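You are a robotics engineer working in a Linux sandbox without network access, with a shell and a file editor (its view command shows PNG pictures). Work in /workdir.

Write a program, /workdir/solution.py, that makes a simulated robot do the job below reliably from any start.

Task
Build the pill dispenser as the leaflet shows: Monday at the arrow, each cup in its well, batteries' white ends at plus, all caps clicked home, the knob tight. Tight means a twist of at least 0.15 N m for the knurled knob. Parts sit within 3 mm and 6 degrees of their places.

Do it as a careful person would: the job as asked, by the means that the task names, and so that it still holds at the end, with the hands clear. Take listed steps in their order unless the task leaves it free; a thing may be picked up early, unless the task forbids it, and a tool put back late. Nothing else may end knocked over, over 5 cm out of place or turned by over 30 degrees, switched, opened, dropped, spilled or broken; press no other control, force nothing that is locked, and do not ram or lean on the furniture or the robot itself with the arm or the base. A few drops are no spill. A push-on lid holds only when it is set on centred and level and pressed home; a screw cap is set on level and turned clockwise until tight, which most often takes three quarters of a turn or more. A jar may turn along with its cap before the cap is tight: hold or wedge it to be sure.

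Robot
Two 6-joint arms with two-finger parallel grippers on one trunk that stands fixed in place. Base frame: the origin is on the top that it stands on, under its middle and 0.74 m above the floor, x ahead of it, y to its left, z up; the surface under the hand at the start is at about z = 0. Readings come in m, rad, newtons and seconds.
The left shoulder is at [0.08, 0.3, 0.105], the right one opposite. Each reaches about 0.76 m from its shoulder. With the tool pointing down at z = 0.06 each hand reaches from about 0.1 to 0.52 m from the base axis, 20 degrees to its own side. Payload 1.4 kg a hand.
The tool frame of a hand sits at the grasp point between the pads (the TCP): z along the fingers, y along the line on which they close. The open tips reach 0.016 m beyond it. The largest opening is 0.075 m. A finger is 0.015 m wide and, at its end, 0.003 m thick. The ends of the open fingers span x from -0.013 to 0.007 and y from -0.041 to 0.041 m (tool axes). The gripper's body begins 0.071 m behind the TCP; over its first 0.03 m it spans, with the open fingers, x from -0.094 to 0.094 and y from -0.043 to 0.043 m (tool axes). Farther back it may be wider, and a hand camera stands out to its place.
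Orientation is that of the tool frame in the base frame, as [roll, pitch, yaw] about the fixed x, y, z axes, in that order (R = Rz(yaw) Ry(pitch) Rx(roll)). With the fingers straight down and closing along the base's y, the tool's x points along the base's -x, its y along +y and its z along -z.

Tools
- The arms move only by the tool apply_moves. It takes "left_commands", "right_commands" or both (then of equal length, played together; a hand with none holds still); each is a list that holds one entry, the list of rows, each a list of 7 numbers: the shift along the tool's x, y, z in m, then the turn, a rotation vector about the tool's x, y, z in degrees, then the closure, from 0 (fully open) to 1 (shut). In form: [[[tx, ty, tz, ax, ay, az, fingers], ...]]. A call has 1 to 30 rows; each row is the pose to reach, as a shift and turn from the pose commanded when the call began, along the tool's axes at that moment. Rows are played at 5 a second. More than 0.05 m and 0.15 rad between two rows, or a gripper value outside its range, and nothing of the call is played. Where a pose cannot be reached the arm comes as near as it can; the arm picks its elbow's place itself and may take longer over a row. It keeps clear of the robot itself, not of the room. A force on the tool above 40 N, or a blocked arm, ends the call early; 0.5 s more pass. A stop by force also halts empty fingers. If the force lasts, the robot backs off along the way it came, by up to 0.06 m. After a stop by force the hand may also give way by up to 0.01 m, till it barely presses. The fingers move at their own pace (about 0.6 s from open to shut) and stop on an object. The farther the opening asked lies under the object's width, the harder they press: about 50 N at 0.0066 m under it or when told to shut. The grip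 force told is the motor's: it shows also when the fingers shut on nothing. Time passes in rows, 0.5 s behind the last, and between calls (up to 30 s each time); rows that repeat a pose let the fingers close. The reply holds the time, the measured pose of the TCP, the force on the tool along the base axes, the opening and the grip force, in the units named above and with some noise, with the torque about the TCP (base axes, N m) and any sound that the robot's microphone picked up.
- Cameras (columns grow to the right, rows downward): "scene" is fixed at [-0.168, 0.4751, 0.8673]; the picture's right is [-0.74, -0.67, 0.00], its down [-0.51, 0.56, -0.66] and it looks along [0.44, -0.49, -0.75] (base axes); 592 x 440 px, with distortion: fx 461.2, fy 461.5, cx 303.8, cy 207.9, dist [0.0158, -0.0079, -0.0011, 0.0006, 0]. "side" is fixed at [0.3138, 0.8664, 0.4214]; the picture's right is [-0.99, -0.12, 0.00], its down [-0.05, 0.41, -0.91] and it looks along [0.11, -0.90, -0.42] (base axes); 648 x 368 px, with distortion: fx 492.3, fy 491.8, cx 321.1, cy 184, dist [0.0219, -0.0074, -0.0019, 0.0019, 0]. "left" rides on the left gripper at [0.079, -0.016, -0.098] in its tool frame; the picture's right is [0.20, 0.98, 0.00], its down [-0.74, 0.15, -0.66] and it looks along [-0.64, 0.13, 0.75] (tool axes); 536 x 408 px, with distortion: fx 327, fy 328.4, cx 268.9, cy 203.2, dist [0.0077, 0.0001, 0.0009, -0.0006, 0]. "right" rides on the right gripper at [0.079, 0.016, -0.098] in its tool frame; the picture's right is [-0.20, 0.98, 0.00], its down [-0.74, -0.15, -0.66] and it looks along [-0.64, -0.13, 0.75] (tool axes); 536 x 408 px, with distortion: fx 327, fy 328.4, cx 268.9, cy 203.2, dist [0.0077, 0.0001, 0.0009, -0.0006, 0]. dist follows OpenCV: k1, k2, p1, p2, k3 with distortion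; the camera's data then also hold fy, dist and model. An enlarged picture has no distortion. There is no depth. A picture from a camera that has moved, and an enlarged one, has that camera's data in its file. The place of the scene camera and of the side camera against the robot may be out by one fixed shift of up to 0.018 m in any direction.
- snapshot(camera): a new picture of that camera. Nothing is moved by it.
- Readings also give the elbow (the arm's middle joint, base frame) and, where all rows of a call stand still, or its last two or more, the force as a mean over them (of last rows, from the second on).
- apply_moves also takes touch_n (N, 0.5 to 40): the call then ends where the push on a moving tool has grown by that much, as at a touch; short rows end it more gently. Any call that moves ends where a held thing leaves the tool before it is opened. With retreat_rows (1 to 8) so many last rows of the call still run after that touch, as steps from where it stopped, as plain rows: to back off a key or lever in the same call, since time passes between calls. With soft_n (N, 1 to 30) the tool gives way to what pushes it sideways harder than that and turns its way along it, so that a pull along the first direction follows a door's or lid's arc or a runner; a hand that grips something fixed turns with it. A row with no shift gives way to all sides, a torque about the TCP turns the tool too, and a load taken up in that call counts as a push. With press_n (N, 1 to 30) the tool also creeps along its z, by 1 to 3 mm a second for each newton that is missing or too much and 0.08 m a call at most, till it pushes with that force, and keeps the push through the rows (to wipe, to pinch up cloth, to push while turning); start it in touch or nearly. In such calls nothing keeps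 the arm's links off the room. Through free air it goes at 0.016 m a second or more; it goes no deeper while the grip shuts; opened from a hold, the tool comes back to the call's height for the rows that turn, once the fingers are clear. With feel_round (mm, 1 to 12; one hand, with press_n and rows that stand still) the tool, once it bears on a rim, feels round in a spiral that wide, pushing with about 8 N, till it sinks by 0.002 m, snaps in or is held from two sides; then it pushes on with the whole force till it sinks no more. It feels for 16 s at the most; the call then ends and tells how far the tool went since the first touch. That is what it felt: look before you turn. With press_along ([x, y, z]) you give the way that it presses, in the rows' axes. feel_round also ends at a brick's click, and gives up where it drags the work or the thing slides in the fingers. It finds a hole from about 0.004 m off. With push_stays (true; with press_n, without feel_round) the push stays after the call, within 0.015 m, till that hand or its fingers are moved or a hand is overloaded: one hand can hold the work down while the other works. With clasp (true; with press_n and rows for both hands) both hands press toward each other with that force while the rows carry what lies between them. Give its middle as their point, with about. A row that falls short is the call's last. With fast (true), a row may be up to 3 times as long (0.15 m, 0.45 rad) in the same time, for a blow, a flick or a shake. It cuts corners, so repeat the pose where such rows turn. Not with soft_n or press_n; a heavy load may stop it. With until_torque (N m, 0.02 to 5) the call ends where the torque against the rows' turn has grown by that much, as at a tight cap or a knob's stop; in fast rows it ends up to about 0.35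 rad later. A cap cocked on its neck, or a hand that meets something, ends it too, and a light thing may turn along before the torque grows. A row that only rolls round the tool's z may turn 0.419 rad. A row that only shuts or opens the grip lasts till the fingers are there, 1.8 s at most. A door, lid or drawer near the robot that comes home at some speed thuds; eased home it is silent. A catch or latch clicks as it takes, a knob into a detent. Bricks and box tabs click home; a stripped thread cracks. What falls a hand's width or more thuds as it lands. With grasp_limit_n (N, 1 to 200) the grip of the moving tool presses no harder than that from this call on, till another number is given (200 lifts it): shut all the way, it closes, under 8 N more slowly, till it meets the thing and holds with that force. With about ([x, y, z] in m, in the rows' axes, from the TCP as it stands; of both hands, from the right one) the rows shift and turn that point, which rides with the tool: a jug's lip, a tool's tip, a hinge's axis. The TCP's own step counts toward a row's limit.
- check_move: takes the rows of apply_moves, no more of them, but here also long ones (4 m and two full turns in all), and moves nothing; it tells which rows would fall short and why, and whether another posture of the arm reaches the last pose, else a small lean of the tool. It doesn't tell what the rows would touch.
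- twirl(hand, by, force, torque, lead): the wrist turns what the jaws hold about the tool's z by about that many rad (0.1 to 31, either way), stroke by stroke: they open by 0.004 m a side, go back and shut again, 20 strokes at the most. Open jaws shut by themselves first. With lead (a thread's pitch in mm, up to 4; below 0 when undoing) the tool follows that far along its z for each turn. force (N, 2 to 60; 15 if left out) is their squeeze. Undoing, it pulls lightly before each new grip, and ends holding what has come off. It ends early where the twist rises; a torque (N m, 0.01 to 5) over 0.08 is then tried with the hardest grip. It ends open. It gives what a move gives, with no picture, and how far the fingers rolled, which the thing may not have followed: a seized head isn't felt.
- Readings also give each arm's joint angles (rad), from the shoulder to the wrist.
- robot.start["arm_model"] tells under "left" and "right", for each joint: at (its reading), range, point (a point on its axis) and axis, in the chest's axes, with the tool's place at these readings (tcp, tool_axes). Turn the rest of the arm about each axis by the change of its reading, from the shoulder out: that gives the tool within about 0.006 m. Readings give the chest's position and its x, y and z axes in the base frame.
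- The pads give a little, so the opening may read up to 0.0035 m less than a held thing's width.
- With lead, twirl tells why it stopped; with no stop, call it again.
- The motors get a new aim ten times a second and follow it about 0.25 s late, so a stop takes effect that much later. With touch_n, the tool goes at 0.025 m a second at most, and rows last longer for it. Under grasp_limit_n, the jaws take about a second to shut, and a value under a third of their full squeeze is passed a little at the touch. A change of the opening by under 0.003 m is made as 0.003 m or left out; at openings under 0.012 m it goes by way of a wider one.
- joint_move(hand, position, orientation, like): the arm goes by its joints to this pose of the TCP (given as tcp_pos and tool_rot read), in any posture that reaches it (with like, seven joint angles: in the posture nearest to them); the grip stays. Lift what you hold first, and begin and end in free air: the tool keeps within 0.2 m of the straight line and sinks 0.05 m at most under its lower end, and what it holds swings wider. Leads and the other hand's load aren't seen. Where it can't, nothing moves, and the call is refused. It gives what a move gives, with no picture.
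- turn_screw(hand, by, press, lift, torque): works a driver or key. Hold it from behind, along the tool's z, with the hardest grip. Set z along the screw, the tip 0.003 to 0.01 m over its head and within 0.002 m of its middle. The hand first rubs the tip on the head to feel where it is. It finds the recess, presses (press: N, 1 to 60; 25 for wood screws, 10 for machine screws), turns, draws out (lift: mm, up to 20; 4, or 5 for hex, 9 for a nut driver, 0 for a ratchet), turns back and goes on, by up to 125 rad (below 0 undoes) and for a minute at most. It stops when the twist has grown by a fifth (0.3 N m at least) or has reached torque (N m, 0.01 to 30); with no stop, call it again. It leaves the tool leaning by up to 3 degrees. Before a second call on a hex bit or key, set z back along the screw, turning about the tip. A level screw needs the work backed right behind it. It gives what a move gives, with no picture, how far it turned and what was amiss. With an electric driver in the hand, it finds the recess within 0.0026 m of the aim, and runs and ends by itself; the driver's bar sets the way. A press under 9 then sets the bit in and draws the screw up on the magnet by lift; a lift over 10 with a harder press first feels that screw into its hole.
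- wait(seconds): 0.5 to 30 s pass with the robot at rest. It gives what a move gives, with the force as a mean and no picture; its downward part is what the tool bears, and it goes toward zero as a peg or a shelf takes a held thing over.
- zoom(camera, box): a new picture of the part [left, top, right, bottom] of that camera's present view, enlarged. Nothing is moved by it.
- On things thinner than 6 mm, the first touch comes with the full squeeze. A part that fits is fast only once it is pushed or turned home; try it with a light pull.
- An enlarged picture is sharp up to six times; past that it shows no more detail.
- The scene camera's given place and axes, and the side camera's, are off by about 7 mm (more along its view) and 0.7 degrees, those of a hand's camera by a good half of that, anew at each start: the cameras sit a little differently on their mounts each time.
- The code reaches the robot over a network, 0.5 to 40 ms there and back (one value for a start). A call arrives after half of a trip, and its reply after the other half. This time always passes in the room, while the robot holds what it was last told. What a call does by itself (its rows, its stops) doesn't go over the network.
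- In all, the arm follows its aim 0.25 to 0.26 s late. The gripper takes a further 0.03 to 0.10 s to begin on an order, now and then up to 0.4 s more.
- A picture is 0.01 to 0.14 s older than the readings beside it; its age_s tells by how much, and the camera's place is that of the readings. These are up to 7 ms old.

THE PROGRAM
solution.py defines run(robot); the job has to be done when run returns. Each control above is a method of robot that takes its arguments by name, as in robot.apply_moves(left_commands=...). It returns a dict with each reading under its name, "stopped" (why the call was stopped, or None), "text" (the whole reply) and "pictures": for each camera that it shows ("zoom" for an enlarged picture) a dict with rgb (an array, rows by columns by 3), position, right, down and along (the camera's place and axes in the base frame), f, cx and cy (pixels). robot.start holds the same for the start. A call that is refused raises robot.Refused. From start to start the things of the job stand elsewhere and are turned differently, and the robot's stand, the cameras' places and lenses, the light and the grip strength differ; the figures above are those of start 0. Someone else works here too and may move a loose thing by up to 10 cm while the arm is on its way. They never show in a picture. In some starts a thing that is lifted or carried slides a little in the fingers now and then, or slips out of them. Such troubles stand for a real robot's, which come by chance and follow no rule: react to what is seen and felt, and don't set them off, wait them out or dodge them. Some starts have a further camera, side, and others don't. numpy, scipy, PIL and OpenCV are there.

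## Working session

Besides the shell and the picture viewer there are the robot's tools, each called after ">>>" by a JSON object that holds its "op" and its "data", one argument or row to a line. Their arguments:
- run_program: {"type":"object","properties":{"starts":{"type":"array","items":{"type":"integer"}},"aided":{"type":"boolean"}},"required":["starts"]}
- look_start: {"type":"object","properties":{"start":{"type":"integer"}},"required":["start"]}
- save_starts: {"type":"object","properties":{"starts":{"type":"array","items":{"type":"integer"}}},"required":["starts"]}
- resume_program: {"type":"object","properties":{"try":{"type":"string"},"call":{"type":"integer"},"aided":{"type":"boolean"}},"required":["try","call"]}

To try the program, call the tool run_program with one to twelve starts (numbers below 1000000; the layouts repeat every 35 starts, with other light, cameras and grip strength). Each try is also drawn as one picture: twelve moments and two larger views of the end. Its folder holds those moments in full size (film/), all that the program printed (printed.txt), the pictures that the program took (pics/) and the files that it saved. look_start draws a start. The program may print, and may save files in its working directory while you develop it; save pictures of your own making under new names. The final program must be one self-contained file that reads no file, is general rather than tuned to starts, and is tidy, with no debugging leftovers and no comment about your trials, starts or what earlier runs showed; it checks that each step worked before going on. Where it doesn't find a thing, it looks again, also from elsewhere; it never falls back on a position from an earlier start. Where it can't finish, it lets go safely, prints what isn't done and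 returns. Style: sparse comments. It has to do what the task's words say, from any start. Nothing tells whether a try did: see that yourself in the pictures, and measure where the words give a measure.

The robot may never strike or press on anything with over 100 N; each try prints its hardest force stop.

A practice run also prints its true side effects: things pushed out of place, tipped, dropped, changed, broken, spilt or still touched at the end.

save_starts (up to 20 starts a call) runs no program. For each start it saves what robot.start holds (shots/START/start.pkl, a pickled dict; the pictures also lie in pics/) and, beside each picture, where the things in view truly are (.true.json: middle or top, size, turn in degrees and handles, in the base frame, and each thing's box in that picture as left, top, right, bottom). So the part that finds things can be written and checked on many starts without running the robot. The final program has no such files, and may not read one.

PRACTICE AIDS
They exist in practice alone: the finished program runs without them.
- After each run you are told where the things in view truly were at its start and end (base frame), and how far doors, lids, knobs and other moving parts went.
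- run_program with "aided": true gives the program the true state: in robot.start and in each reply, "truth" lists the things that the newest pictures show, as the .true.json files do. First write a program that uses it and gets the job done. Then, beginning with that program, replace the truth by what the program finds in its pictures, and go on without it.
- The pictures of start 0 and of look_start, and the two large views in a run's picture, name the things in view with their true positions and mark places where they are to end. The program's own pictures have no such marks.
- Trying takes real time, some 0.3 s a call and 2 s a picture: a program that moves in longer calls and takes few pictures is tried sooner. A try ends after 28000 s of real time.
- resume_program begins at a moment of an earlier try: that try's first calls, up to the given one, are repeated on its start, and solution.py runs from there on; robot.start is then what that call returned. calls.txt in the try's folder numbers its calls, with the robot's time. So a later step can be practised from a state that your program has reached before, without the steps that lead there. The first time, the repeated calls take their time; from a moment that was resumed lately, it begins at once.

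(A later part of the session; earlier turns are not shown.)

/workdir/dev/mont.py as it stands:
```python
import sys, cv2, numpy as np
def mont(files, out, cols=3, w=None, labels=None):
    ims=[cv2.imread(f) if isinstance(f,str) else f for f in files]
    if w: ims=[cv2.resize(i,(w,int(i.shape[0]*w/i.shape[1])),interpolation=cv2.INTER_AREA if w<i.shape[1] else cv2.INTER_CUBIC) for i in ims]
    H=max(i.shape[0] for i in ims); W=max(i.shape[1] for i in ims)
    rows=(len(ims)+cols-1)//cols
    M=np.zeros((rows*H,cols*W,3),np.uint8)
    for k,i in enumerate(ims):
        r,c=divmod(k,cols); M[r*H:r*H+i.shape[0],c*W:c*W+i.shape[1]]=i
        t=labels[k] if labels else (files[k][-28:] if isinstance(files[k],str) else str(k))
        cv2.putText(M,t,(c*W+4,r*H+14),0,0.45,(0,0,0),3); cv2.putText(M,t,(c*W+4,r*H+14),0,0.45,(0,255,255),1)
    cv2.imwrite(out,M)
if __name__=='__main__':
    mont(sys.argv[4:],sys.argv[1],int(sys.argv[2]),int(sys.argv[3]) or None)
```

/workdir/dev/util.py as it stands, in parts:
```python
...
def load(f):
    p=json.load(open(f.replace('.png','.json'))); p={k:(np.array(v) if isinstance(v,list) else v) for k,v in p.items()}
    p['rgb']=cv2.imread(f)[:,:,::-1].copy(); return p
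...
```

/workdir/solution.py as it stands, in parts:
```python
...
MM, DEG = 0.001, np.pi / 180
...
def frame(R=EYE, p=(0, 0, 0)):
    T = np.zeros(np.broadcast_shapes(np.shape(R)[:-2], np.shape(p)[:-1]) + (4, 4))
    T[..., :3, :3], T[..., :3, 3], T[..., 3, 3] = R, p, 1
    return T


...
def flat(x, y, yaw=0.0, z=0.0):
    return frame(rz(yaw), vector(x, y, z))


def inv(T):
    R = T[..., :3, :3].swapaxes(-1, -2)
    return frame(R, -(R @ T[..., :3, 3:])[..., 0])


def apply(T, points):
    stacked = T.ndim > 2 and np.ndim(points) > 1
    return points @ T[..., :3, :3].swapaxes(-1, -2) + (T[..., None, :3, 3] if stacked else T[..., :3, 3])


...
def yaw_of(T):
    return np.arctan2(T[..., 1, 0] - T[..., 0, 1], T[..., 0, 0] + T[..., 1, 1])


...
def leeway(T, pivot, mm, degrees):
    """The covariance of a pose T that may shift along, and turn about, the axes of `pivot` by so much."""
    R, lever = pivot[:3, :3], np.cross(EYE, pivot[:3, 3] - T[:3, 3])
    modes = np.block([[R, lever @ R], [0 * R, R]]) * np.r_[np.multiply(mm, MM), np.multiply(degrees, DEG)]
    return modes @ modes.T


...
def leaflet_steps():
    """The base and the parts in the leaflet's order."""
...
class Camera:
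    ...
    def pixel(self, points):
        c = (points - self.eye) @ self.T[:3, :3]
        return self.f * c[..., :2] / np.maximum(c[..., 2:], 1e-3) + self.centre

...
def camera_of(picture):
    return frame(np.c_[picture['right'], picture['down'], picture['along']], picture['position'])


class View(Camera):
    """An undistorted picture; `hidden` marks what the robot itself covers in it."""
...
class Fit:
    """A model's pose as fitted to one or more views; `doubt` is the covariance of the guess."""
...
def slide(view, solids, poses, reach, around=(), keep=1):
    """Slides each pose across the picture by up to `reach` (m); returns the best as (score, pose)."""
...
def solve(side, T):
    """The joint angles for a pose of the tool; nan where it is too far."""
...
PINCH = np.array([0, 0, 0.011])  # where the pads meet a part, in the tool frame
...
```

View /workdir/v/m178.png

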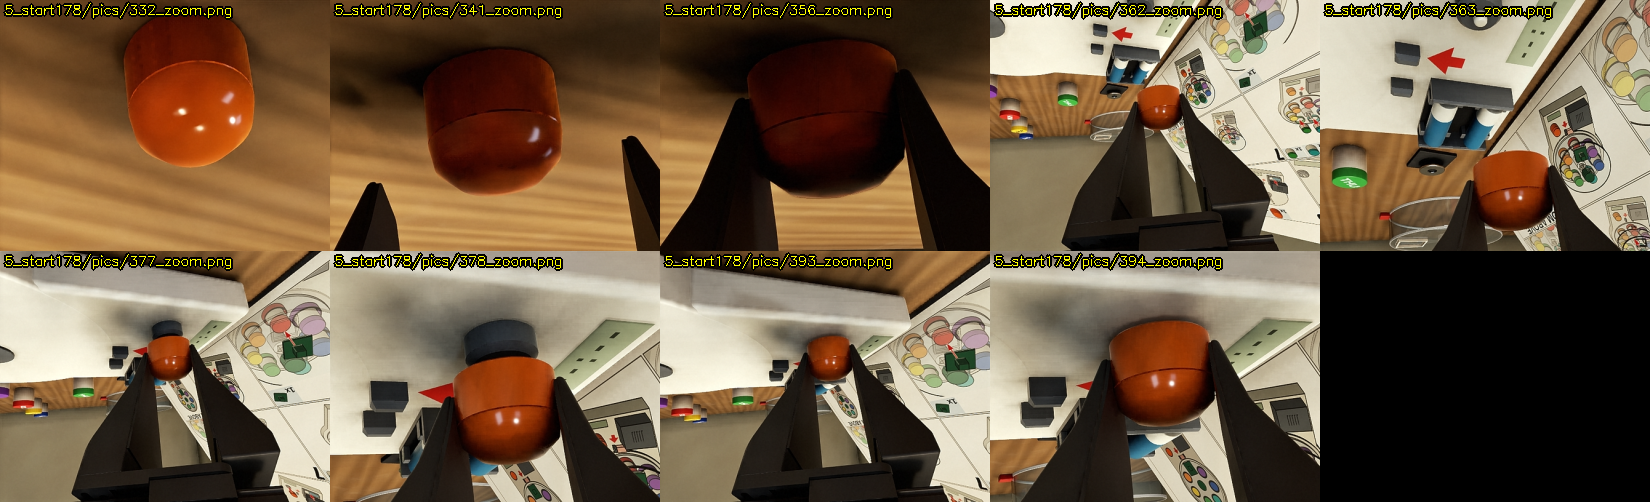

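```bash
cd /workdir && python dev/mont.py v/m178.png 4 420 $(for n in 414 427 439 443 450 454 459 463 467 471 479 486 492 497 501 505; do echo runs/045_start178/pics/${n}_zoom.png; done); python - <<'EOF'
import json
for n in (414,427,439,443,450):
    j=json.load(open(f'/workdir/runs/045_start178/pics/{n}_zoom.json')); print(n,{k:j[k] for k in j if k in('position','along','camera','f','t')})
EOF
cat dev/trace.py | head -80; cat dev/hooks.py | head -80
```

```text
414 {'position': [0.1087, -0.196, 0.1612], 'along': [-0.4992, 0.6739, -0.5448], 'f': 749.8}
427 {'position': [0.1072, -0.188, 0.1068], 'along': [-0.5061, 0.6615, -0.5534], 'f': 633.7}
439 {'position': [0.128, -0.051, 0.3184], 'along': [0.1514, -0.0285, -0.9881], 'f': 328.7}
443 {'position': [0.0679, 0.0506, 0.2531], 'along': [0.1187, -0.7761, -0.6194], 'f': 328.7}
450 {'position': [0.1051, -0.537, 0.2847], 'along': [0.787, -0.0559, -0.6144], 'f': 328.7}

T0 = time.time(); FITS = []
def force(job, arm): return np.array(job.robot.last[arm.hand + '_force'])
def wrap_method(cls, name, after=None, before=None):
    f = getattr(cls, name)
    def g(self, *a, **k):
        if before: before(self, *a, **k)
        r = f(self, *a, **k)
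        if after: after(self, r, *a, **k)
        return r
    setattr(cls, name, g)

def snap(job, views, fit, tag):
    for v, k in zip(views, 'abcdefgh'): cv2.imwrite('fit_%03d%s_%s.jpg' % (job.robot.n, k, tag.replace(' ', '')), draw(v, [fit]))

def true_step(job, part):
    a, b = true_of(job, part), true_of(job, part.host)
    return None if a is None or b is None else inv(b) @ a

def true_rel(job, part):
    a, b = true_of(job, part), true_of(job, part.host)
    return '' if a is None or b is None else 'TRUE ' + fmt(between(part.seat, inv(b) @ a))

def pack(v): return dict(pic={**v.picture, 'rgb': cv2.imencode('.jpg', v.rgb, [cv2.IMWRITE_JPEG_QUALITY, 96])[1]}, T=v.T, hand=v.hand, hidden=np.packbits(v.hidden))
def record(job, kind, arm, views, part, args, fit):
    with open('fits.pkl', 'ab') as f:
        pickle.dump(dict(kind=kind, n=job.robot.n, views=[pack(v) for v in views], part=([job.base] + job.parts).index(part) if part in [job.base] + job.parts else part.name, args=args, T=fit.T, score=fit.score, bench=job.bench, stand=job.stand.place, off_stand=job.washer.carrier is None, rel=None if part.host is None and arm.load is None else true_step(job, arm.load or part),
                         places=[(p.place, p.home) for p in [job.base] + job.parts], load=None if arm.load is None else job.parts.index(arm.load), grip=arm.grip), f)

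def t_refit(job, fit, arm, views, part, guess, *a):
    log('  %d refit %s %.2f n %d' % (job.robot.n, part.name, fit.score, fit.count), fmt(between(guess, fit.T))); snap(job, views, fit, part.name)
    record(job, 'refit', arm, views, part, (guess,) + a, fit)
def t_grip(job, fit, arm, view, mm, *a):
    log('  %d grip%s %.2f n %d' % (job.robot.n, ' loose' * (mm > 1), fit.score, fit.count), fmt(between(arm.grip, inv(view.hand) @ fit.T)), 'gap %.1f' % (arm.gap / MM)); snap(job, [view], fit, 'held' + 'loose' * (mm > 1))
    if mm < 1: record(job, 'grip', arm, [view], arm.load, (mm,) + a, fit)
wrap_method(Watcher, 'refit', t_refit); wrap_method(Watcher, 'refit_grip', t_grip)
wrap_method(Planner, 'next_move', lambda job, r, part: log('##', part.name, r[0].hand, 'tilt %.0f' % (TILTS[r[0].choice[2]] / DEG), 'shunned', len(r[0].shunned), 'final', r[2], 'call', job.robot.n, 't %.0f real %.0f cpu %.0f' % (job.robot.last['t'], time.time() - T0, time.process_time())))
wrap_method(Handler, 'grasp', lambda job, r, arm, part, m=None: log('  took: gap %.1f' % (arm.gap / MM), 'grip vs plan', fmt(between(inv(m[0] if m else grasps(part)[arm.choice[1:]]), arm.grip))))
wrap_method(Planner, 'makeshift_move', lambda job, r, part: log('## makeshift', part.name, r[0].hand, fmt(between(tool((0, 0, 0), yaw_of(r[1] @ frame(FLIP))), r[1])), 'yaw %.0f' % (yaw_of(r[1] @ frame(FLIP)) / DEG), r[2:], 'shunned', len(r[0].shunned), 'call', job.robot.n))
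wrap_method(Handler, 'put_down', lambda job, r, arm, pose: log('  put down at', pose[:2, 3], 'call', job.robot.n))
wrap_method(Job, 'stays', lambda job, r, *a: log('  stays', r))
wrap_method(Searcher, 'find', lambda job, r, part: log('  found', part.name, part.place[:2, 3], 'call', job.robot.n))
wrap_method(Job, 'sight_seat', lambda job, r, arm, *a: log('    seen rel', fmt(between(np.eye(4), inv(r) @ arm.pose @ arm.grip)), true_rel(job, arm.load)))
wrap_method(Handler, 'lower', lambda job, r, arm, T, h, free=False: log('  %d lower %s' % (job.robot.n, r), 'to %.1f' % (h[-1] / MM), fmt(between(T, arm.pose)), force(job, arm)))
_push = Arm.push
def push(arm, F):
    p = arm.pose; _push(arm, F); log('  push', F, fmt(between(p, arm.pose)))
Arm.push = push
_catch = Arm.catch_up
def catch_up(arm, before):
    c, u = arm.command, arm.unsure; _catch(arm, before); d = between(c, arm.command)
    if u > 0.11 or norm(d[:3]) > 0.4 * MM: log('  catch up', arm.hand, '%.2f' % u, fmt(d / u))
Arm.catch_up = catch_up
def t_turn(job, fit, arm, view, T):
    log('  %d turn_cover %.2f' % (job.robot.n, fit.score), fmt(between(T, fit.T)), true_rel(job, job.cover))
wrap_method(Watcher, 'turn_cover', t_turn)
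wrap_method(Job, 'is_keyed', lambda job, r: log('  is_keyed', r))
wrap_method(Watcher, 'shows_bore', lambda job, r, *a: log('  bore', r))
wrap_method(Planner, 'swing_move', lambda job, r, part: log('## swing', r[0].hand, 'yaw %.0f' % (yaw_of(part.pose @ r[1][6] @ frame(FLIP)) / DEG), 'call', job.robot.n))
def t_wheel0(job, arm, target, seat): job.w0 = yaw_of(job.wheel.place) / DEG, job.robot.n, true_rel(job, job.wheel)
def t_wheel(job, r, arm, target, seat):
    if job.robot.n > job.w0[1]: log('  turn_wheel %.1f -> %.1f' % (job.w0[0], yaw_of(job.wheel.place) / DEG), 'calls', job.w0[1], job.robot.n, job.w0[2], true_rel(job, job.wheel))
wrap_method(Job, 'turn_wheel', t_wheel, t_wheel0)
def t_reloc(job, fit, arm, view, part, reach):
    log('  %d relocate %s %s %.2f n %d' % (job.robot.n, arm.hand, part.name, fit.score, fit.count), fmt(between(part.pose, fit.T)), 'gap %.0f' % (arm.gap / MM), 'mount', fmt(between(arm.nominal_mount, arm.finger_mount))); snap(job, [view], fit, 'reloc')
wrap_method(Watcher, 'relocate', t_reloc)
wrap_method(Watcher, 'note', lambda job, r, *a: log('    noted', r, 'marks', len(job.marks)))


# ================= DEV HOOKS
import pickle, time, os, sys, traceback
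np.set_printoptions(precision=2, suppress=True, linewidth=200)


class Spy:
    def __init__(s, robot):
        s.robot, s.start, s.Refused, s.n, s.truth, s.last, s.texts = robot, robot.start, robot.Refused, 0, robot.start.get('truth', []), robot.start, []
    def __getattr__(s, name):
        f = getattr(s.robot, name)
        def call(**k):
            s.n += 1
            r = f(**k)
            if r.get('truth') and r.get('pictures'): s.truth = r['truth']
            if 't' in r: s.last = r
            extra = [l for l in r['text'].split('\n') if not any(l.startswith(p) for p in ('t:', 'stops so far', 'left_', 'right_', 'chest', 'pictur', 'Pictur')) and 'joints allow' not in l]
            if name not in ('zoom', 'snapshot') and (name != 'check_move' or 'fall short' in r['text']) and any(e.strip() for e in extra): log('   [%d %s] %s' % (s.n, name, ' | '.join(e for e in extra if e.strip())[:400]))
            return r
        return call

LOG = open('log.txt', 'w')
def log(*a):
    print(*a, file=LOG, flush=True)

def true_of(job, part):
    c = [truth_pose(t) for p, t in truth_parts(job, job.robot.truth) if p.name == part.name]
    held = [a for a in job.arms if a.load is part]
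    at = held[0].pose @ held[0].grip if held else part.pose
    return min(c, key=lambda T: norm(T[:3, 3] - at[:3, 3])) if c else None

def fmt(step): return '[%5.1f %5.1f %5.1f | %4.1f %4.1f %5.1f]' % (*(step[:3] / MM), *(step[3:] / DEG))

def draw(view, fits):
    im = view.rgb[:, :, ::-1].copy()
    cs, _ = cv2.findContours(view.hidden, cv2.RETR_LIST, cv2.CHAIN_APPROX_SIMPLE); cv2.drawContours(im, cs, -1, (255, 128, 0), 1)
    for f in fits:
        for e in f.edges:
            if e.view is not view: continue
            for p, k in zip(view.pixel(apply(f.T, e.local)), e.misses(f.T, 1.5)[1]):
                cv2.circle(im, tuple(np.round(p * 16).astype(int)), 16, (0, 255, 0) if k > 0.4 else (255, 0, 255), -1, cv2.LINE_AA, 4)
    return im

def dump(job, name):
    st = dict(n=job.robot.n, sightings=job.sightings, marks=job.marks, bench=job.bench, room=[(s.__dict__) for s in job.room], cams=job.fixed_cameras, stand=job.stand.place, off_stand=job.washer.carrier is None,
              parts=[(p.place, p.home) for p in [job.base] + job.parts],
              arms=[{k: (job.parts.index(v) if isinstance(v, Part) else v) for k, v in a.__dict__.items() if k not in ('robot', 'finger_views', 'other')} for a in job.arms])
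    pickle.dump(st, open('state_%s.pkl' % name, 'wb')); log('== state', name, 'call', job.robot.n, 't %.0f' % job.robot.last['t'])

def undump(job, path):
    st = pickle.load(open(path, 'rb')); job.bench = st['bench']; job.sightings, job.marks = st['sightings'], st['marks']; job.robot.n = st['n']
    job.fixed_cameras = st.get('cams', {'scene': (592, 440)}); job.room = []; job.stand.place = st['stand']
    for d in st['room']:
        s = Solid.__new__(Solid); s.__dict__.update(d); job.room.append(s)
    for p, (a, b) in zip([job.base] + job.parts, st['parts']): p.place, p.home = a, b
    if job.washer.home or st.get('off_stand'): job.washer.carrier = None
    for a, d in zip(job.arms, st['arms']):
        a.__dict__.update(d); a.load = None if a.load is None else job.parts[a.load]

def stub_survey(job):
    set_truth(job, job.robot.truth)
    v = View(job.robot.start['pictures']['scene'])
    job.bench = flat(0.53, slide(v, LEAFLET, [flat(0.53, job.base.pose[1, 3])], 0.1)[0][1][1, 3])
```

View /workdir/v/m178.png

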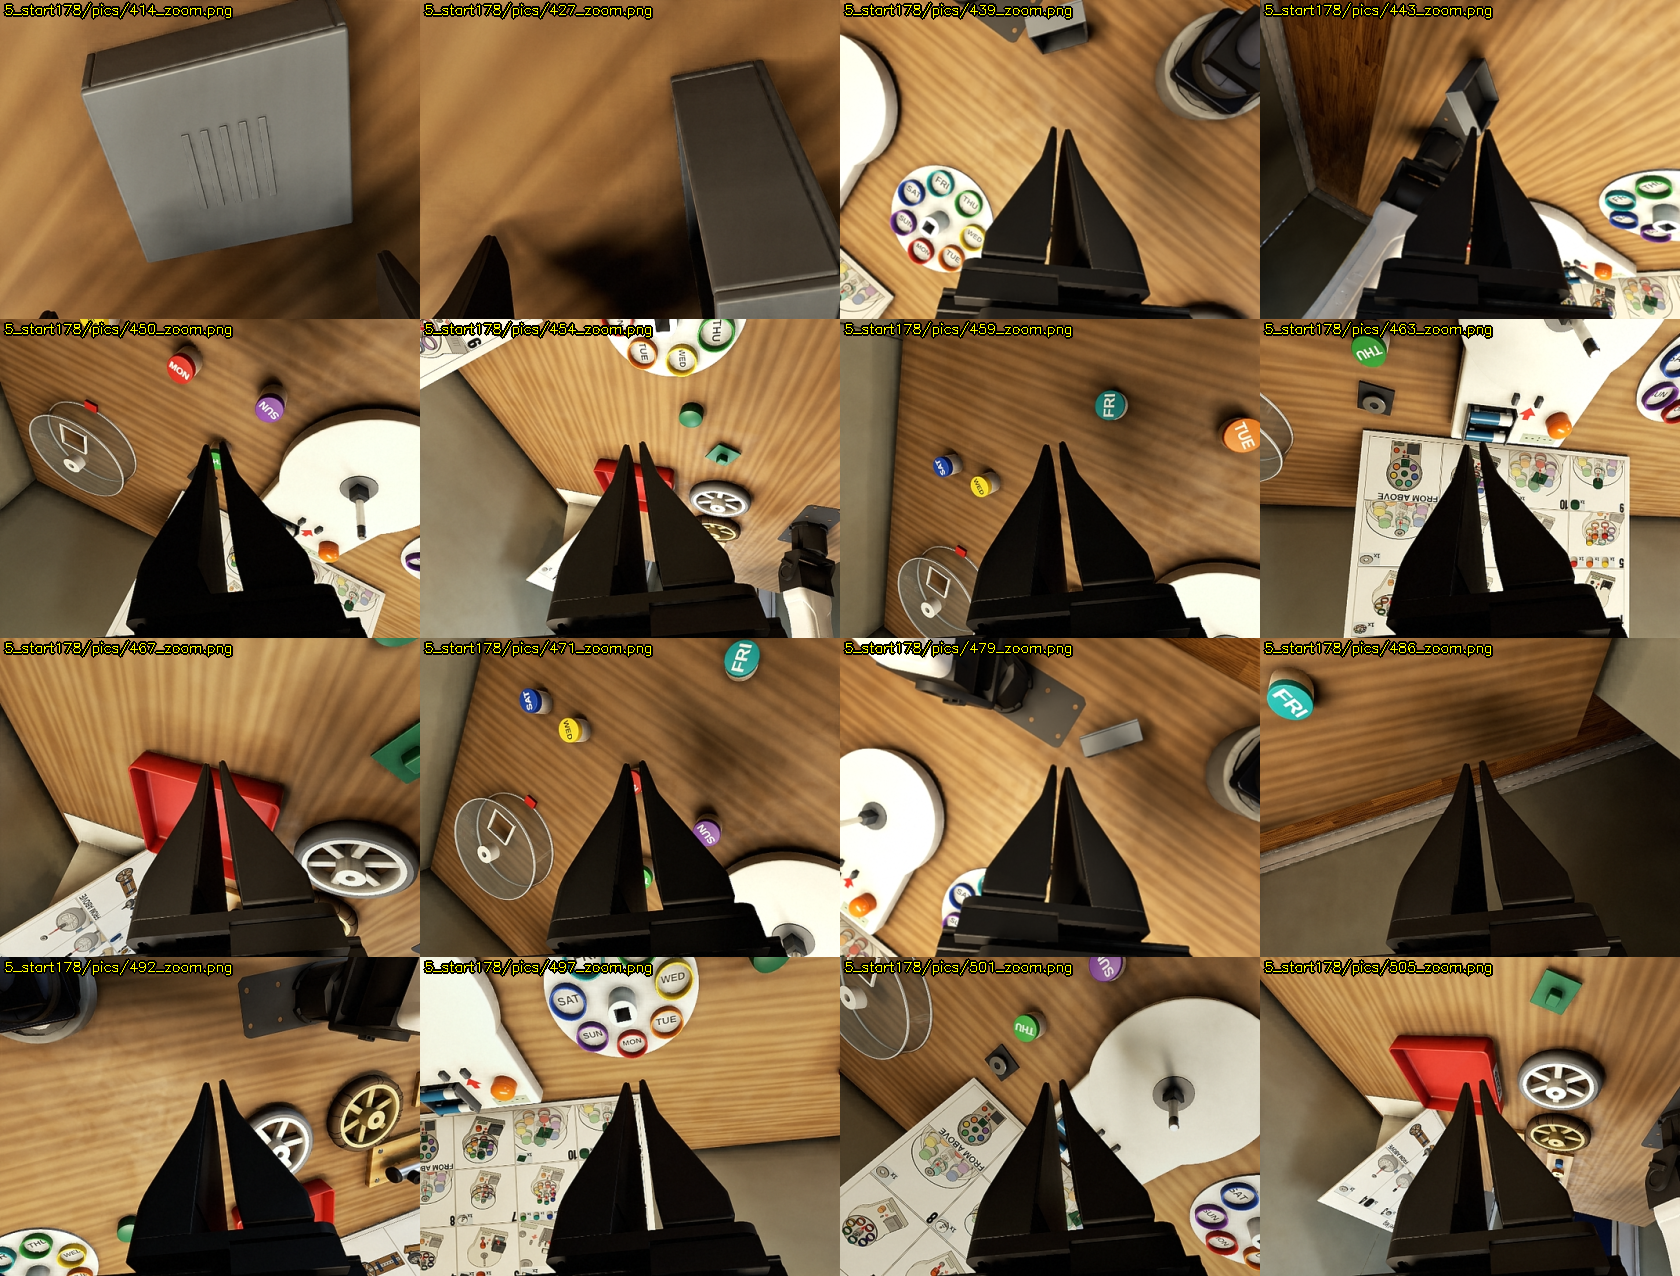

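```bash
cd /workdir && cat src/50_arm.py; cat runs/045_start178/pics/414_zoom.json
```

```text
# ---------------------------------------------------------------- the arms

FLIP = np.diag([-1.0, 1.0, -1.0])
WRIST = np.array([0.044, 0.0, 0.1663])
LOW = np.array([-2.583, -1.535, 0.58, -1.535, 0.6, -2.059])
HIGH = np.array([3.019, 2.059, 3.0, 1.535, 2.55, 2.059])
UPPER, FORE, FORE_UP, LINK = 0.264, np.hypot(0.245, 0.06), np.arctan2(0.06, 0.245), 0.074
OPEN = 0.075
STIFFNESS = np.array([80, 80, 80, 10, 10, 10])  # of the joints, in N m per rad
FRICTION = np.array([3.5, 7, 7, 5.5, 5, 4.5]) * 0.001  # by how much they usually trail their aim

# Joint offsets, the sag of two wrist joints, a shift of the whole arm and a last tweak of the camera's mount
USUAL = np.r_[np.zeros(6), -5.2 * DEG, -10 * DEG, np.zeros(9)]
SPREAD = np.r_[np.array([0.8, 0.6, 0.6, 3.5, 3, 2, 1.2, 2.5]) * DEG, [25 * MM] * 3, [0.4 * MM] * 3, [0.35 * DEG] * 3]

# Balls (x, y, z, radius) round one finger, y from its pad, and round the rest of the hand
FINGER = np.array([(1, 2, 12, 5), (-4, 2, 8, 5), (2, 2.5, 4, 6), (-10, 2.5, -2, 7), (1, 3, -8, 8), (-21, 4, -15, 9),
                   (0, 6, -26, 11), (-35, 7, -28, 13), (-58, 9, -42, 16), (-85, 9, -51, 16), (-28, 9, -48, 16),
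                   (0, 9, -48, 16)]) * MM
PALM = np.array([(x, y, -72, 26) for x in (-80, -44, -6) for y in (-26, 26)]
                + [(-44, 0, -105, 42), (-44, 0, -145, 46), (84, -14, -108, 31), (35, -7, -112, 24)]) * MM
BULK = np.r_[7:12, 19:24 + len(PALM)]  # those of a hand's balls that have no business near the table
# Balls round the arm: how far along its skeleton, and radius in mm
LIMBS = np.array([(0.4, 42), (0.7, 42), (1, 56), (2, 50), (2.25, 42), (2.5, 40), (2.75, 42), (3, 52), (4, 56), (5, 46)])
FINGER_HULL = np.array([(x, y, z) for xs, ys, z in (((-7, 5), (-0.5, 4), 17), ((-31, 9), (-0.5, 10), -20),
                                                    ((-100, 14), (-0.5, 24), -55)) for x in xs for y in ys]) * MM


def tool(p, yaw=0.0, tilt=0.0):
    """The tool at p, pointing down but for a tilt toward the heading `yaw`."""
    return frame(rz(yaw) @ ry(-np.asarray(tilt, float)) @ FLIP, p)


def skeleton(side, q):
    """The places of the shoulder, the elbow, the forearm's two ends, the wrist and its motor, and the tool's pose."""
    q = np.moveaxis(q, -1, 0)
    slope, pitch = q[1] + q[2] - np.pi / 2, q[1] + q[2] + q[3] - np.pi
    leans = vector(0, q[1], slope, slope + np.pi / 2, pitch + np.pi, pitch + np.pi / 2)
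    lengths = [0, UPPER, 0.06, 0.245, LINK, 0.072]
    r, z = 0.02 + np.cumsum(lengths * np.sin(leans), -1), 0.105 + np.cumsum(lengths * np.cos(leans), -1)
    heading = -side * q[0]
    joints = vector(0.06 + r * np.cos(heading)[..., None], 0.3 * side + r * np.sin(heading)[..., None], z)
    R = rz(heading) @ ry(pitch) @ rx(side * (q[4] - np.pi / 2)) @ rz(side * q[5]) @ FLIP
    return joints, frame(R, joints[..., 4, :] + R @ WRIST)


def solve(side, T):
    """The joint angles for a pose of the tool; nan where it is too far."""
    x, y, z = np.moveaxis(apply(T, -WRIST) - [0.06, 0.3 * side, 0.105], -1, 0)
    heading = np.arctan2(y, x)
    M = rz(-heading) @ T[..., :3, :3] @ FLIP
    pitch, lean = np.arctan2(M[..., 0, 2], M[..., 2, 2]), -np.arcsin(np.clip(M[..., 1, 2], -1, 1))
    r, z = np.hypot(x, y) - 0.02 + LINK * np.sin(pitch), z + LINK * np.cos(pitch)
    with np.errstate(invalid='ignore'):
        bend = np.arccos((r * r + z * z - UPPER ** 2 - FORE ** 2) / (2 * UPPER * FORE))
    shoulder = np.arctan2(r, z) - np.arctan2(FORE * np.sin(bend), UPPER + FORE * np.cos(bend))
    return vector(-side * heading, shoulder, bend + FORE_UP, pitch + np.pi - shoulder - bend - FORE_UP,
                  np.pi / 2 + side * lean, side * np.arctan2(M[..., 1, 0], M[..., 1, 1]))


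class Arm:
    """One arm with its camera. Joint angles are always as read; poses are true ones, as far as `bias` knows them."""

    def __init__(self, robot, hand):
        self.robot, self.hand, self.side = robot, hand, 1 if hand == 'left' else -1
        self.foot = np.array([0.06, 0.3 * self.side, 0.0])
        self.bias, self.closure = USUAL.copy(), 0.0
        self.load = self.grip = self.choice = self.other = None
        self.finger_views, self.clicks, self.stopped, self.cut_short = [], 0, False, False
        self.shunned = []  # (pose of the tool, cost) where it was refused or had no luck
        self.lag = np.array([[3, 9, 7, 5, 3, 4], [2, 7, 7, 6, 2, 2]]) * 0.001
        self.begin(robot.start)
        self.lens = robot.start['pictures'].get(hand) or robot.snapshot(camera=hand)['pictures'][hand]
        self.nominal_mount = self.finger_mount = inv(self.reading) @ camera_of(self.lens)
        self.bias[8:11] -= self.drift(self.bias)

    def take(self, reply):
        R = Rotation.from_euler('xyz', reply[self.hand + '_tool_rot']).as_matrix()
        self.reading = frame(R, reply[self.hand + '_tcp_pos'])
        self.q, self.gap = solve(self.side, self.reading), reply[self.hand + '_finger_gap']

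    def begin(self, reply):
        """At the start and after a stop, the pose that the robot commands is about the one that it reads."""
        self.take(reply)
        self.command, self.unsure = self.reading, 0.7

    def catch_up(self, before):
        """Corrects the pose thought to be commanded by where a free move from `before` has ended."""
        way = np.clip((self.aim - before) / 0.03, -1, 1)
        lead = np.clip((self.aim - self.q) / FRICTION, 2 * np.maximum(way, 0) - 1, 2 * np.minimum(way, 0) + 1) * FRICTION
        self.command = skeleton(self.side, self.aim + self.unsure * (self.q + lead - self.aim))[1]
        self.unsure = max(0.65 * self.unsure, 0.1)

    def bend(self, q, bias):
        """By how much the true joint angles differ from those read."""
        joints, T = skeleton(self.side, q)
        heading, pitch = -self.side * q[..., 0], q[..., 1:4].sum(-1) - np.pi
        weight = apply(T, np.array([-0.03, 0, -0.11]))
        axes = rz(heading)[..., 1], self.side * (rz(heading) @ ry(pitch))[..., 0]
        levers = weight + 0.44 * joints[..., 4, :] - 1.44 * joints[..., 3, :], weight - joints[..., 4, :]
        sag = [np.cross(axis, lever)[..., 2] for axis, lever in zip(axes, levers)]
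        return bias[:6] + vector(0, 0, 0, bias[6] * sag[0], bias[7] * sag[1], 0)

    def pose_at(self, q, bias=None):
        bias = self.bias if bias is None else bias
        return shift(*bias[8:11]) @ skeleton(self.side, q + self.bend(q, bias))[1]

    def drift(self, bias):
        """The error of the TCP's reading straight ahead of the arm, where it is known to be small."""
        ahead = tool(self.foot + [0.336, 0, 0.12])
        return (self.pose_at(solve(self.side, ahead), bias) - ahead)[:3, 3]

    def joints_for(self, T):
        q = solve(self.side, shift(*-self.bias[8:11]) @ T)
        return q - self.bend(q - self.bias[:6], self.bias)

    def room(self, q):
        """How far the joints are from their ends."""
        both = np.stack([q, q + self.bias[:6]])
        return np.nan_to_num(np.minimum(both - LOW, HIGH - both).min((0, -1)), nan=-1)

    def reluctance(self, T):
        """The cost of coming back to about where it went wrong before."""
        return sum(np.where((norm((T - bad)[..., :3, 3]) < 0.015) & (norm(norm((T - bad)[..., :3, :3])) < 0.3), cost, 0)
                   for bad, cost in self.shunned)

    def heading(self, p):
        return np.arctan2(p[..., 1] - self.foot[1], p[..., 0] - self.foot[0])

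    @property
    def pose(self):
        return self.pose_at(self.q)

    def mount(self, bias=None):
        return nudged(np.eye(4), (self.bias if bias is None else bias)[11:]) @ self.finger_mount

    def find_fingers(self, picture):
        """Learns where the camera sits on the hand from the open fingers in its pictures."""
        self.finger_views.append(View(picture, self.nominal_mount))
        fingers, doubt = finger_model(self.gap), leeway(np.eye(4), self.nominal_mount, [3] * 3, [0.3] * 3)
        fit = Fit(self.finger_views, fingers, np.eye(4), doubt, reach=24)
        fit = Fit(self.finger_views, fingers, np.eye(4), doubt, reach=8, start=fit.T)
        self.finger_mount = inv(fit.T) @ self.nominal_mount

    def balls(self, q, gap, load=None):
        """Centres and radii of balls round the fingers, the rest of the hand, the load and the arm."""
        joints, T = skeleton(self.side, q + self.bend(q, self.bias))
        finger = FINGER + [0, gap / 2, 0, 0]
        hand = np.concatenate([finger, finger * [1, -1, 1, 1], PALM * [1, self.side, 1, 1]] + ([] if load is None else [load]))
        limbs = np.maximum(1 - abs(LIMBS[:, :1] - np.arange(6)), 0) @ joints
        return np.concatenate([apply(T, hand[:, :3]), limbs], -2) + self.bias[8:11], np.r_[hand[:, 3], LIMBS[:, 1] * MM]

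    def commands(self, path, closure):
        steps = between(np.eye(4), inv(self.command) @ skeleton(self.side, path)[1])
        for before, turn in zip(steps[:, 3:], steps[1:, 3:]):
            if norm(turn - before) > np.pi:  # past half a turn: go on the same way round
                turn -= 2 * np.pi * unit(turn)
        return {self.hand + '_commands': [np.c_[steps[:, :3], steps[:, 3:] / DEG, np.full(len(steps), closure)].tolist()]}

    def refusals(self, path, gap=None):
        """The numbers of the rows, of 30 at most, that the robot would not reach."""
        reply = self.robot.check_move(**self.commands(path, self.closure if gap is None else 1 - gap / OPEN))
        listed = re.search(r'fall short: row ([\d, ]+)', reply['text'])
        return [int(row) - 1 for row in re.findall(r'\d+', listed[1])] if listed else []

    def play(self, path, gap=None, **options):
        """Runs through rows of joint angles, up to the last that is in reach."""
        if gap is not None:
            self.closure = float(np.clip(1 - gap / OPEN, 0, 1))
        for batch in np.split(np.asarray(path), range(30, len(path), 30)):
            refused = self.refusals(batch) if abs(batch - self.aim).max() > 1e-6 else []
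            count = max(set(range(-1, len(batch))) - set(refused)) + 1
            whole, batch = count == len(batch), batch[:count] if count else self.aim[None]
            reply = self.robot.apply_moves(**self.commands(batch, self.closure), **options)
            self.take(reply)
            self.clicks += any(sound in reply['text'].partition('heard')[2] for sound in ('snap', 'click'))
            self.stopped, self.cut_short = bool(reply['stopped']), bool(reply['stopped']) or not whole
            self.command = skeleton(self.side, batch[-1])[1]
            if self.stopped:
                self.begin(reply)
                self.other.begin(reply)
            if self.load and not self.load.home and self.gap < self.load.width - 6 * MM:
                part, self.load = self.load, None
                part.place = levelled(self.pose @ self.grip)
                raise Lost(part)
            if self.cut_short:
                break

    @property
    def aim(self):
        return solve(self.side, self.command)

    def rows_to(self, goal, start=None, step=0.042):
        """Rows along a straight line in joint space, none longer than a row may be."""
        start = self.aim if start is None else start
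        fine = skeleton(self.side, np.linspace(start, goal, 25))[1]
        moves = between(fine[:-1], fine[1:])
        count = int(24 * max(norm(moves[:, :3]).max() / step, norm(moves[:, 3:]).max() / 0.135)) + 1
        return np.linspace(start, goal, count + 1)[1:]

    def follow(self, poses, free=False, force=0.0, **options):
        """Runs through true poses, each joint's aim led by as much as its friction makes it trail."""
        path = self.joints_for(np.asarray(poses))
        if not (path[:, 2] > FORE_UP + 0.1).all():
            raise NoWay('out of reach')
        way = np.clip(np.diff(path, axis=0, prepend=[self.q]) / 0.001, -1, 1)
        which = (way > 0).astype(int), np.arange(6)
        aims = path + way * self.lag[which] + self.give(path, force)
        self.play(np.concatenate([self.rows_to(aim, before) for aim, before in zip(aims, [self.aim, *aims])]), **options)
        if free and not self.cut_short:
            last = which[0][-1], which[1]
            self.lag[last] = np.clip(self.lag[last] + 0.5 * way[-1] * (path[-1] - self.q), -0.006, 0.024)

    def glide(self, T, step=0.015, **options):
        """Moves the tool straight to T; returns by how much the pads are short of it."""
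        move = between(self.pose, T)
        count = int(max(norm(move[:3]) / step, norm(move[3:]) / 0.1)) + 1
        self.follow(nudged(self.pose, np.arange(1, count + 1)[:, None] / count * move), **options)
        return apply(T, PINCH) - apply(self.pose, PINCH)

    def give(self, q, force):
        """How far the soft joints must be aimed past q for the pads to push straight down with that force."""
        height = lambda q: apply(skeleton(self.side, q)[1], PINCH)[..., 2]
        return -force * (height(q[..., None, :] + 1e-4 * np.eye(6)) - height(q)[..., None]) / 1e-4 / STIFFNESS

    def push(self, force):
        """Presses straight down from where the tool is, and eases off again."""
        start, give = self.q, self.give(self.q, force)
        give += np.clip(give / 0.01, -1, 1) * self.lag.mean(0)
        self.play(start + give * np.minimum(np.linspace(0.2, 1.3, 7), 1)[:, None])
        self.play(np.linspace(self.aim, self.q, 4)[1:])

    def set_gap(self, gap, **options):
        self.play([self.aim], gap, **options)

    def view(self, points=None):
        """A picture from the hand's camera, enlarged to just hold these points."""
        size = np.array(self.lens['rgb'].shape[1::-1])
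        low, high = np.zeros(2), size
        if points is not None:
            pixels = np.clip(Camera(self.lens, self.pose @ self.mount()).pixel(points), 0, size)
            span = size * np.clip((np.ptp(pixels, axis=0) / size).max(), 0.25, 1)
            low = np.clip((pixels.min(0) + pixels.max(0) - span) / 2, 0, size - span)
            high = low + span
        corners = np.r_[low, high].round().astype(int).tolist()
        return self.view_of(self.robot.zoom(camera=self.hand, box=corners)['pictures']['zoom'])

    def view_of(self, picture):
        self.reading = camera_of(picture) @ inv(self.nominal_mount)
        self.q = solve(self.side, self.reading)
        view = View(picture, self.pose @ self.mount())
        view.arm, view.q, view.hand = self, self.q, self.pose
        for s, part in itertools.product((-1, 1), (np.s_[:8], np.s_[4:])):
            view.hide(apply(self.pose, (FINGER_HULL[part] + [0, self.gap / 2, 0]) * [1, s, 1]), 1.2 * MM)
        view.hide(apply(self.pose, np.array(list(itertools.product((-95, 8), (-70, 70), (-54, -75)))) * MM), 1.2 * MM)
        return view


{"position": [0.1087, -0.196, 0.1612], "right": [-0.7976, -0.603, -0.015], "down": [-0.3386, 0.427, 0.8385], "along": [-0.4992, 0.6739, -0.5448], "f": 749.8, "cx": 256.1, "cy": 463.4, "age_s": 0.078}
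```

```bash
cd /workdir && cat src/70_watch.py; sed -n 1,80p src/40_vision.py
```

```text
# ---------------------------------------------------------------- looking

class Watcher(Planner):
    """Keeps the places of things, and the arms' errors, up to date from pictures."""

    def __init__(self, robot):
        super().__init__(robot)
        self.marks = []  # (name, pose) of a large part for each spell in which it stood still
        self.sightings = []  # (arm, mark, joint angles, pose before the camera, doubt)

    def scenery(self, arm, part, raised=0.0):
        """What may hide a part from this arm's camera, if the arm has to reckon with the table as raised by so much."""
        held = [] if arm.load in (None, part) else placed(arm.load.solids, arm.pose @ arm.grip)
        return placed(self.things([part]), shift(z=raised)) + held + placed(LEAFLET, self.bench)

    def without_arms(self, view):
        for arm in self.arms:
            for centre, radius in zip(*arm.balls(arm.q, arm.gap)):
                if view.depth(centre) > 0.15:
                    view.hide(centre[None], 0.8 * radius)
        return view

    def learn(self):
        """Fits the arms' errors and the marks' poses to all sightings; returns how badly each one fits."""
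        who, marks, q, seen, doubts = map(np.array, zip(*self.sightings))
        whiten = np.linalg.inv(np.linalg.cholesky(doubts))

        def misses(x):
            poses, drifts = np.empty_like(seen), []
            for k, arm in enumerate(self.arms):
                bias = USUAL + SPREAD * x[17 * k:17 * k + 17]
                poses[who == k] = arm.pose_at(q[who == k], bias) @ arm.mount(bias) @ seen[who == k]
                drifts += list(arm.drift(bias) / (2.5 * MM))
            off = whiten @ between(flat(*x[34:].reshape(-1, 3)[marks].T), poses)[..., None]
            return np.r_[off.ravel(), x[:34], drifts]

        start = [(arm.bias - USUAL) / SPREAD for arm in self.arms] + [np.r_[T[:2, 3], yaw_of(T)] for _, T in self.marks]
        best = least_squares(misses, np.concatenate(start), method='lm', x_scale='jac', max_nfev=600)
        for k, arm in enumerate(self.arms):
            arm.bias = USUAL + SPREAD * best.x[17 * k:17 * k + 17]
        self.marks = [(name, flat(*x)) for (name, _), x in zip(self.marks, best.x[34:].reshape(-1, 3))]
        return norm(best.fun[:6 * len(q)].reshape(-1, 6))

    def note(self, arm, view, part, fit):
        """Takes a fit of a large part as a sighting; one that doesn't agree with the earlier ones starts a new spell."""
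        spells = [k for k, (name, _) in enumerate(self.marks) if name == part.name]
        doubt = fit.doubt + leeway(fit.T, view.hand, [0.4] * 3, [0.12] * 3)
        before = [a.bias for a in self.arms]
        for mark in spells[-1:] + [len(self.marks)]:
            marks = list(self.marks)
            self.marks += [(part.name, levelled(fit.T))] * (mark == len(marks))
            self.sightings.append((self.arms.index(arm), mark, view.q, inv(view.T) @ fit.T, doubt))
            if self.learn().max() < 6:
                part.place = self.marks[mark][1]
                return True
            self.sightings.pop()
            self.marks, self.arms[0].bias, self.arms[1].bias = marks, *before
        return False

    def calibrate(self, arm, mark):
        """Learns the errors of the arm's readings from several views of one large part; returns the views."""
        self.give_way(arm)
        views, good = [], 0
        while good < 6 and len(views) < 10:
            T, cost = self.viewpoints(arm, apply(mark.pose, mark.corners.mean(0)), (0.22, 0.28, 0.35, 0.45),
                                      (-15, 0, 10, 20, 30, 45, 60), (-20, 0, 20))
            if not len(T):
                return views
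            cost += T[:, 2, 2] > -0.8
            if views:
                apart = norm((arm.joints_for(T)[:, None] - [view.q for view in views]) * [1, 1, 1, 1.5, 2, 0.7]).min(1)
                cost -= 2 * np.minimum(apart, 1.2)
            self.travel(arm, T[cost.argmin()], OPEN)
            picture = arm.view().picture
            if len(arm.finger_views) < 5:
                arm.find_fingers(picture)
            views.append(self.without_arms(arm.view_of(picture)))
            fit = self.relocate(arm, views[-1], mark, 0.07 if len(views) < 3 else 0.03)
            good += fit.score > 0.5 and self.note(arm, views[-1], mark, fit)
        if good < 4:
            raise Trouble(f'the {mark.name} is not seen well enough')
        return views

    @staticmethod
    def loose_fit(view, solids, T, around):
        """Fits a large model, with slack for an arm whose errors are not known yet."""
        doubt = leeway(T, view.T, [2] * 3, [5] * 3) + leeway(T, T, [20, 20, 10], [1, 1, 10])
        return Fit([view], solids, T, doubt, around, 8, Fit([view], solids, T, doubt, around, 14).T)

    def relocate(self, arm, view, part, reach):
        solids, around = self.whole(part), self.scenery(arm, part)
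        starts = slide(view, solids, part.pose @ flat(0, 0, np.array([0, -8, 8]) * DEG), reach, around, 2)
        return max((self.loose_fit(view, solids, T, around) for _, T in starts), key=lambda fit: fit.score,
                   default=Fit([], solids, part.pose, np.eye(6)))

    def refit(self, arm, views, part, guess, mm, degrees, height=0.2, lean=0.1):
        """Fits a part that stands on the table or in its seat, about as far off its guessed place as that."""
        solids, around, view = self.whole(part), self.scenery(arm, part, (guess - part.pose)[2, 3]), views[0]
        doubt = leeway(guess, view.hand, [0.6] * 3, [0.25] * 3) + leeway(guess, guess, [mm, mm, height], [lean, lean, degrees])
        starts = [guess]
        if mm > 2:
            turns = np.array([0, -1, 1])[:3 if degrees > 3 else 1] * degrees * DEG
            starts += [T for _, T in slide(view, solids, guess @ flat(0, 0, turns), 2.5 * mm * MM, around)]
        fits = [Fit(views, solids, guess, doubt, around, 12, start) for start in starts]
        return Fit(views, solids, guess, doubt, around, 6, max(fits, key=lambda fit: fit.score).T)

    def refit_grip(self, arm, view, mm, degrees):
        """Fits the held part in the hand."""
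        part, around = arm.load, self.scenery(arm, arm.load)
        guess, pinch = view.hand @ arm.grip, view.hand @ shift(*PINCH)
        roll = degrees if part is self.washer else 0.3
        doubt = leeway(guess, pinch, [mm, 0.3, mm], [roll, degrees, roll])
        doubt += leeway(guess, guess, [0] * 3, [0, 0, degrees if part.turns and not part.ways else 0.5])
        starts = [guess]
        if mm > 1:
            swung = pinch @ frame(ry(np.array([0, -1, 1, -2, 2]) * degrees * DEG)) @ inv(pinch) @ guess
            starts += [T for _, T in slide(view, part.solids, swung, 2.5 * mm * MM, around, 2)]
            if part is self.cover:
                starts += list(guess @ flat(0, 0, np.array([-2, -1, 1, 2]) * degrees * DEG))
        fits = [Fit([view], part.solids, guess, doubt, around, 12, start) for start in starts]
        return Fit([view], part.solids, guess, doubt, around, 6, max(fits, key=lambda fit: fit.score).T)

    def sight_grip(self, arm, view):
        """Follows the held part in the fingers; a slide is believed only where the picture clearly shows it."""
        firm, slid = self.refit_grip(arm, view, 0.4, 0.5), self.refit_grip(arm, view, 3, 6)
        arm.grip = inv(view.hand) @ (slid if slid.score > max(firm.score + 0.15, 0.4) else firm).T

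    def look_at(self, part):
        """A steep view of a part from a free hand."""
        middle, options = apply(part.pose, part.corners.mean(0)), []
        for arm in (arm for arm in self.arms if arm.load is None):
            T, cost = self.viewpoints(arm, middle, (0.22, 0.27, 0.33, 0.42), (-30, -15, 0, 15, 30), (-20, 0, 20))
            options += [(cost[k] + 0.2 * self.random.random(), arm, T[k]) for k in np.argsort(cost)[:3]]
        for _, arm, T in sorted(options, key=lambda option: option[0]):
            try:
                self.give_way(arm)
                self.travel(arm, T, 0.004)
                return arm, self.without_arms(arm.view(part.hull(part.pose, 0.04)))
            except NoWay:
                continue
        raise NoWay('no view of the ' + part.name)

    def turn_cover(self, arm, view, T):
        """Fits the cover at about T; its yaw shows in its window and tab alone."""
        around = placed(self.cover.solids[:4], T) + self.scenery(arm, self.cover, (T - self.cover.pose)[2, 3])
        _, turned = slide(view, window_and_tab(), T @ flat(0, 0, np.arange(0, 360, 4) * DEG), 4 * MM, around)[0]
        return self.refit(arm, [view], self.cover, frame(turned[:3, :3], T[:3, 3]), 1.5, 3)

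    def shows_bore(self, view, T):
        doubt = leeway(T, T, [0.7, 0.7, 0.3], [0.1] * 3)
        return Fit([view], UPTURNED_BORE, T, doubt, placed(self.knob.solids, T), 6).score > 0.55

    def inspect(self, part):
        """Fixes the place of a large part."""
        arm, view = self.look_at(part)
        fit = self.relocate(arm, view, part, 0.045)
        if part is self.cover and fit.score > 0.25:
            fit = self.turn_cover(arm, view, fit.T)
        if fit.score < 0.33:
            raise Lost(part)
        part.place = levelled(fit.T, part.place[2, 3])

# ---------------------------------------------------------------- fitting models to pictures

TONES = np.array([[0.2, 0.2, 0.2], [0.71, -0.71, 0.0], [0.41, 0.41, -0.82]])


def tones(rgb):
    """Log colour, with brightness played down so that shadows matter little."""
    return (np.log(np.asarray(rgb, np.float32) + 22) @ TONES.T).astype(np.float32)


class Camera:
    """A pinhole camera at the pose T."""

    def __init__(self, picture, T):
        self.f, self.centre, self.T = picture['f'], np.array([picture['cx'], picture['cy']]), T
        self.size = np.array(picture['rgb'].shape[1::-1])

    @property
    def eye(self):
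        return self.T[:3, 3]

    def depth(self, points):
        return (points - self.eye) @ self.T[:3, 2]

    def pixel(self, points):
        c = (points - self.eye) @ self.T[:3, :3]
        return self.f * c[..., :2] / np.maximum(c[..., 2:], 1e-3) + self.centre

    def rays(self, pixels):
        xy = (pixels - self.centre) / self.f
        return np.concatenate([xy, np.ones_like(xy[..., :1])], -1) @ self.T[:3, :3].T

    def ground(self, pixels, z=0.0):
        rays = self.rays(pixels)
        return self.eye + rays * ((z - self.eye[2]) / np.minimum(rays[..., 2], -1e-3))[..., None]


def camera_of(picture):
    return frame(np.c_[picture['right'], picture['down'], picture['along']], picture['position'])


class View(Camera):
    """An undistorted picture; `hidden` marks what the robot itself covers in it."""

    def __init__(self, picture, T=None):
        super().__init__(picture, camera_of(picture) if T is None else T)
        self.picture, self.rgb = picture, picture['rgb']
        self.tones = cv2.GaussianBlur(tones(self.rgb), (0, 0), 0.7)
        self.hidden = np.zeros(self.rgb.shape[:2], np.uint8)

    def hide(self, points, margin):
        hull = cv2.convexHull(np.clip(self.pixel(points), -9000, 9000).round().astype(np.int32))
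        cv2.fillConvexPoly(self.hidden, hull, 1)
        cv2.polylines(self.hidden, [np.r_[hull, hull[:1]]], True, 1,
                      int(2 * margin * self.f / max(self.depth(points).max(), 0.1)) + 1)

    def shows(self, pixels, border=3):
        inside = ((pixels >= border) & (pixels <= self.size - 1 - border)).all(-1)
        at = np.clip(pixels, 0, self.size - 1).astype(int)
        return inside & (self.hidden[at[..., 1], at[..., 0]] == 0)

    def sample(self, image, pixels):
        pixels = np.asarray(pixels, np.float32)
        return cv2.remap(image, pixels[..., 0], pixels[..., 1], cv2.INTER_LINEAR, borderMode=cv2.BORDER_REPLICATE)


def cast(scene, eye, rays):
    """Depth, number of the solid and shaded colour that each ray meets first."""
    depth, which = np.full(len(rays), np.inf), np.full(len(rays), -1)
    colour = np.tile(np.array(WOOD, float), (len(rays), 1))
    heading = unit(rays)
    for k, solid in enumerate(scene):
        T = solid.T
        middle = T[:3, 3] + T[:3, 2] * solid.z.mean() - eye
        bound = solid.reach ** 2 + np.ptp(solid.z) ** 2 / 4
        near = np.flatnonzero(middle @ middle - (heading @ middle) ** 2 < bound)
        if len(near) and solid.colour is not None:
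            t, end = solid.hit((eye - T[:3, 3]) @ T[:3, :3], rays[near] @ T[:3, :3])
            first = t < depth[near]
            near, upright = near[first], abs(T[2, 2]) > 0.7
```

```bash
cd /workdir && export OMP_NUM_THREADS=1 OPENBLAS_NUM_THREADS=1 && cat > /tmp/a.py <<'EOF'
import json, numpy as np, cv2
from PIL import Image
exec(open('/workdir/solution.py').read())
np.set_printoptions(precision=1,suppress=True,linewidth=200)
def pic(n):
    j=json.load(open(f'/workdir/runs/045_start178/pics/{n}.json')); j['rgb']=np.array(Image.open(f'/workdir/runs/045_start178/pics/{n}.png').convert('RGB')); return j
import pickle,glob
st=pickle.load(open(sorted(glob.glob('/workdir/shots/*/start.pkl'))[0],'rb'))
R=Rotation.from_euler('xyz',st['right_tool_rot']).as_matrix(); mount=inv(frame(R,st['right_tcp_pos']))@camera_of(st['pictures']['right'])
base,parts=leaflet_steps(); h=parts[3]
a,b=pic('414_zoom'),pic('427_zoom')
v=View(a)
best=None
for yaw in range(0,180,10):
    for _,T in slide(v,h.solids,flat(0.067,-0.144,np.array([yaw])*DEG),0.04,[],1):
        d=leeway(T,v.T,[2]*3,[5]*3)+leeway(T,T,[20,20,10],[1,1,10])
        f=Fit([v],h.solids,T,d,[],14); f=Fit([v],h.solids,T,d,[],8,f.T)
        if best is None or f.score>best.score: best=f
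print(best.score,best.T[:3,3]/MM,yaw_of(best.T)/DEG)
for p in (a,b):
    hand=camera_of(p)@inv(mount); rel=inv(best.T)@hand
    print('q',solve(-1,hand)*100)
    print('hand axes in hatch frame\n',rel[:3,:3]*100,'pinch',apply(rel,PINCH)/MM)
    for s in(1,-1): print(' tip',apply(rel,np.array([[5,s*37.5,16],[-5,s*37.5,16]])*MM)/MM)
im=a['rgb'][:,:,::-1].copy()
for e in best.edges:
    for p in v.pixel(apply(best.T,e.local)): cv2.circle(im,tuple(p.round().astype(int)),1,(0,255,0),-1)
cv2.imwrite('/workdir/v/a.png',np.hstack([im,b['rgb'][:,:,::-1]]))
EOF
python /tmp/a.py
```

```text
0.7800781122311294 [  40.5 -114.3    8.6] 139.63682603091723
q [168.3 -43.6 229.3 103.8 144.3 -72.5]
hand axes in hatch frame
 [[-98.1   2.   19.5]
 [  2.  100.   -0.3]
 [-19.5   0.1 -98.1]] pinch [  4.5 -11.1  69.4]
 tip [[ 1.3 26.5 63.6]
 [11.1 26.3 65.5]]
 tip [[ -0.2 -48.5  63.5]
 [  9.6 -48.7  65.5]]
q [169.8 -35.5 246.9  78.9 145.  -72.9]
hand axes in hatch frame
 [[-98.3   0.2  18.6]
 [  0.2 100.    0.1]
 [-18.6   0.1 -98.2]] pinch [  6.3 -10.5  13.5]
 tip [[ 2.4 27.   7.7]
 [12.3 27.   9.6]]
 tip [[  2.3 -48.    7.7]
 [ 12.1 -48.    9.5]]
```

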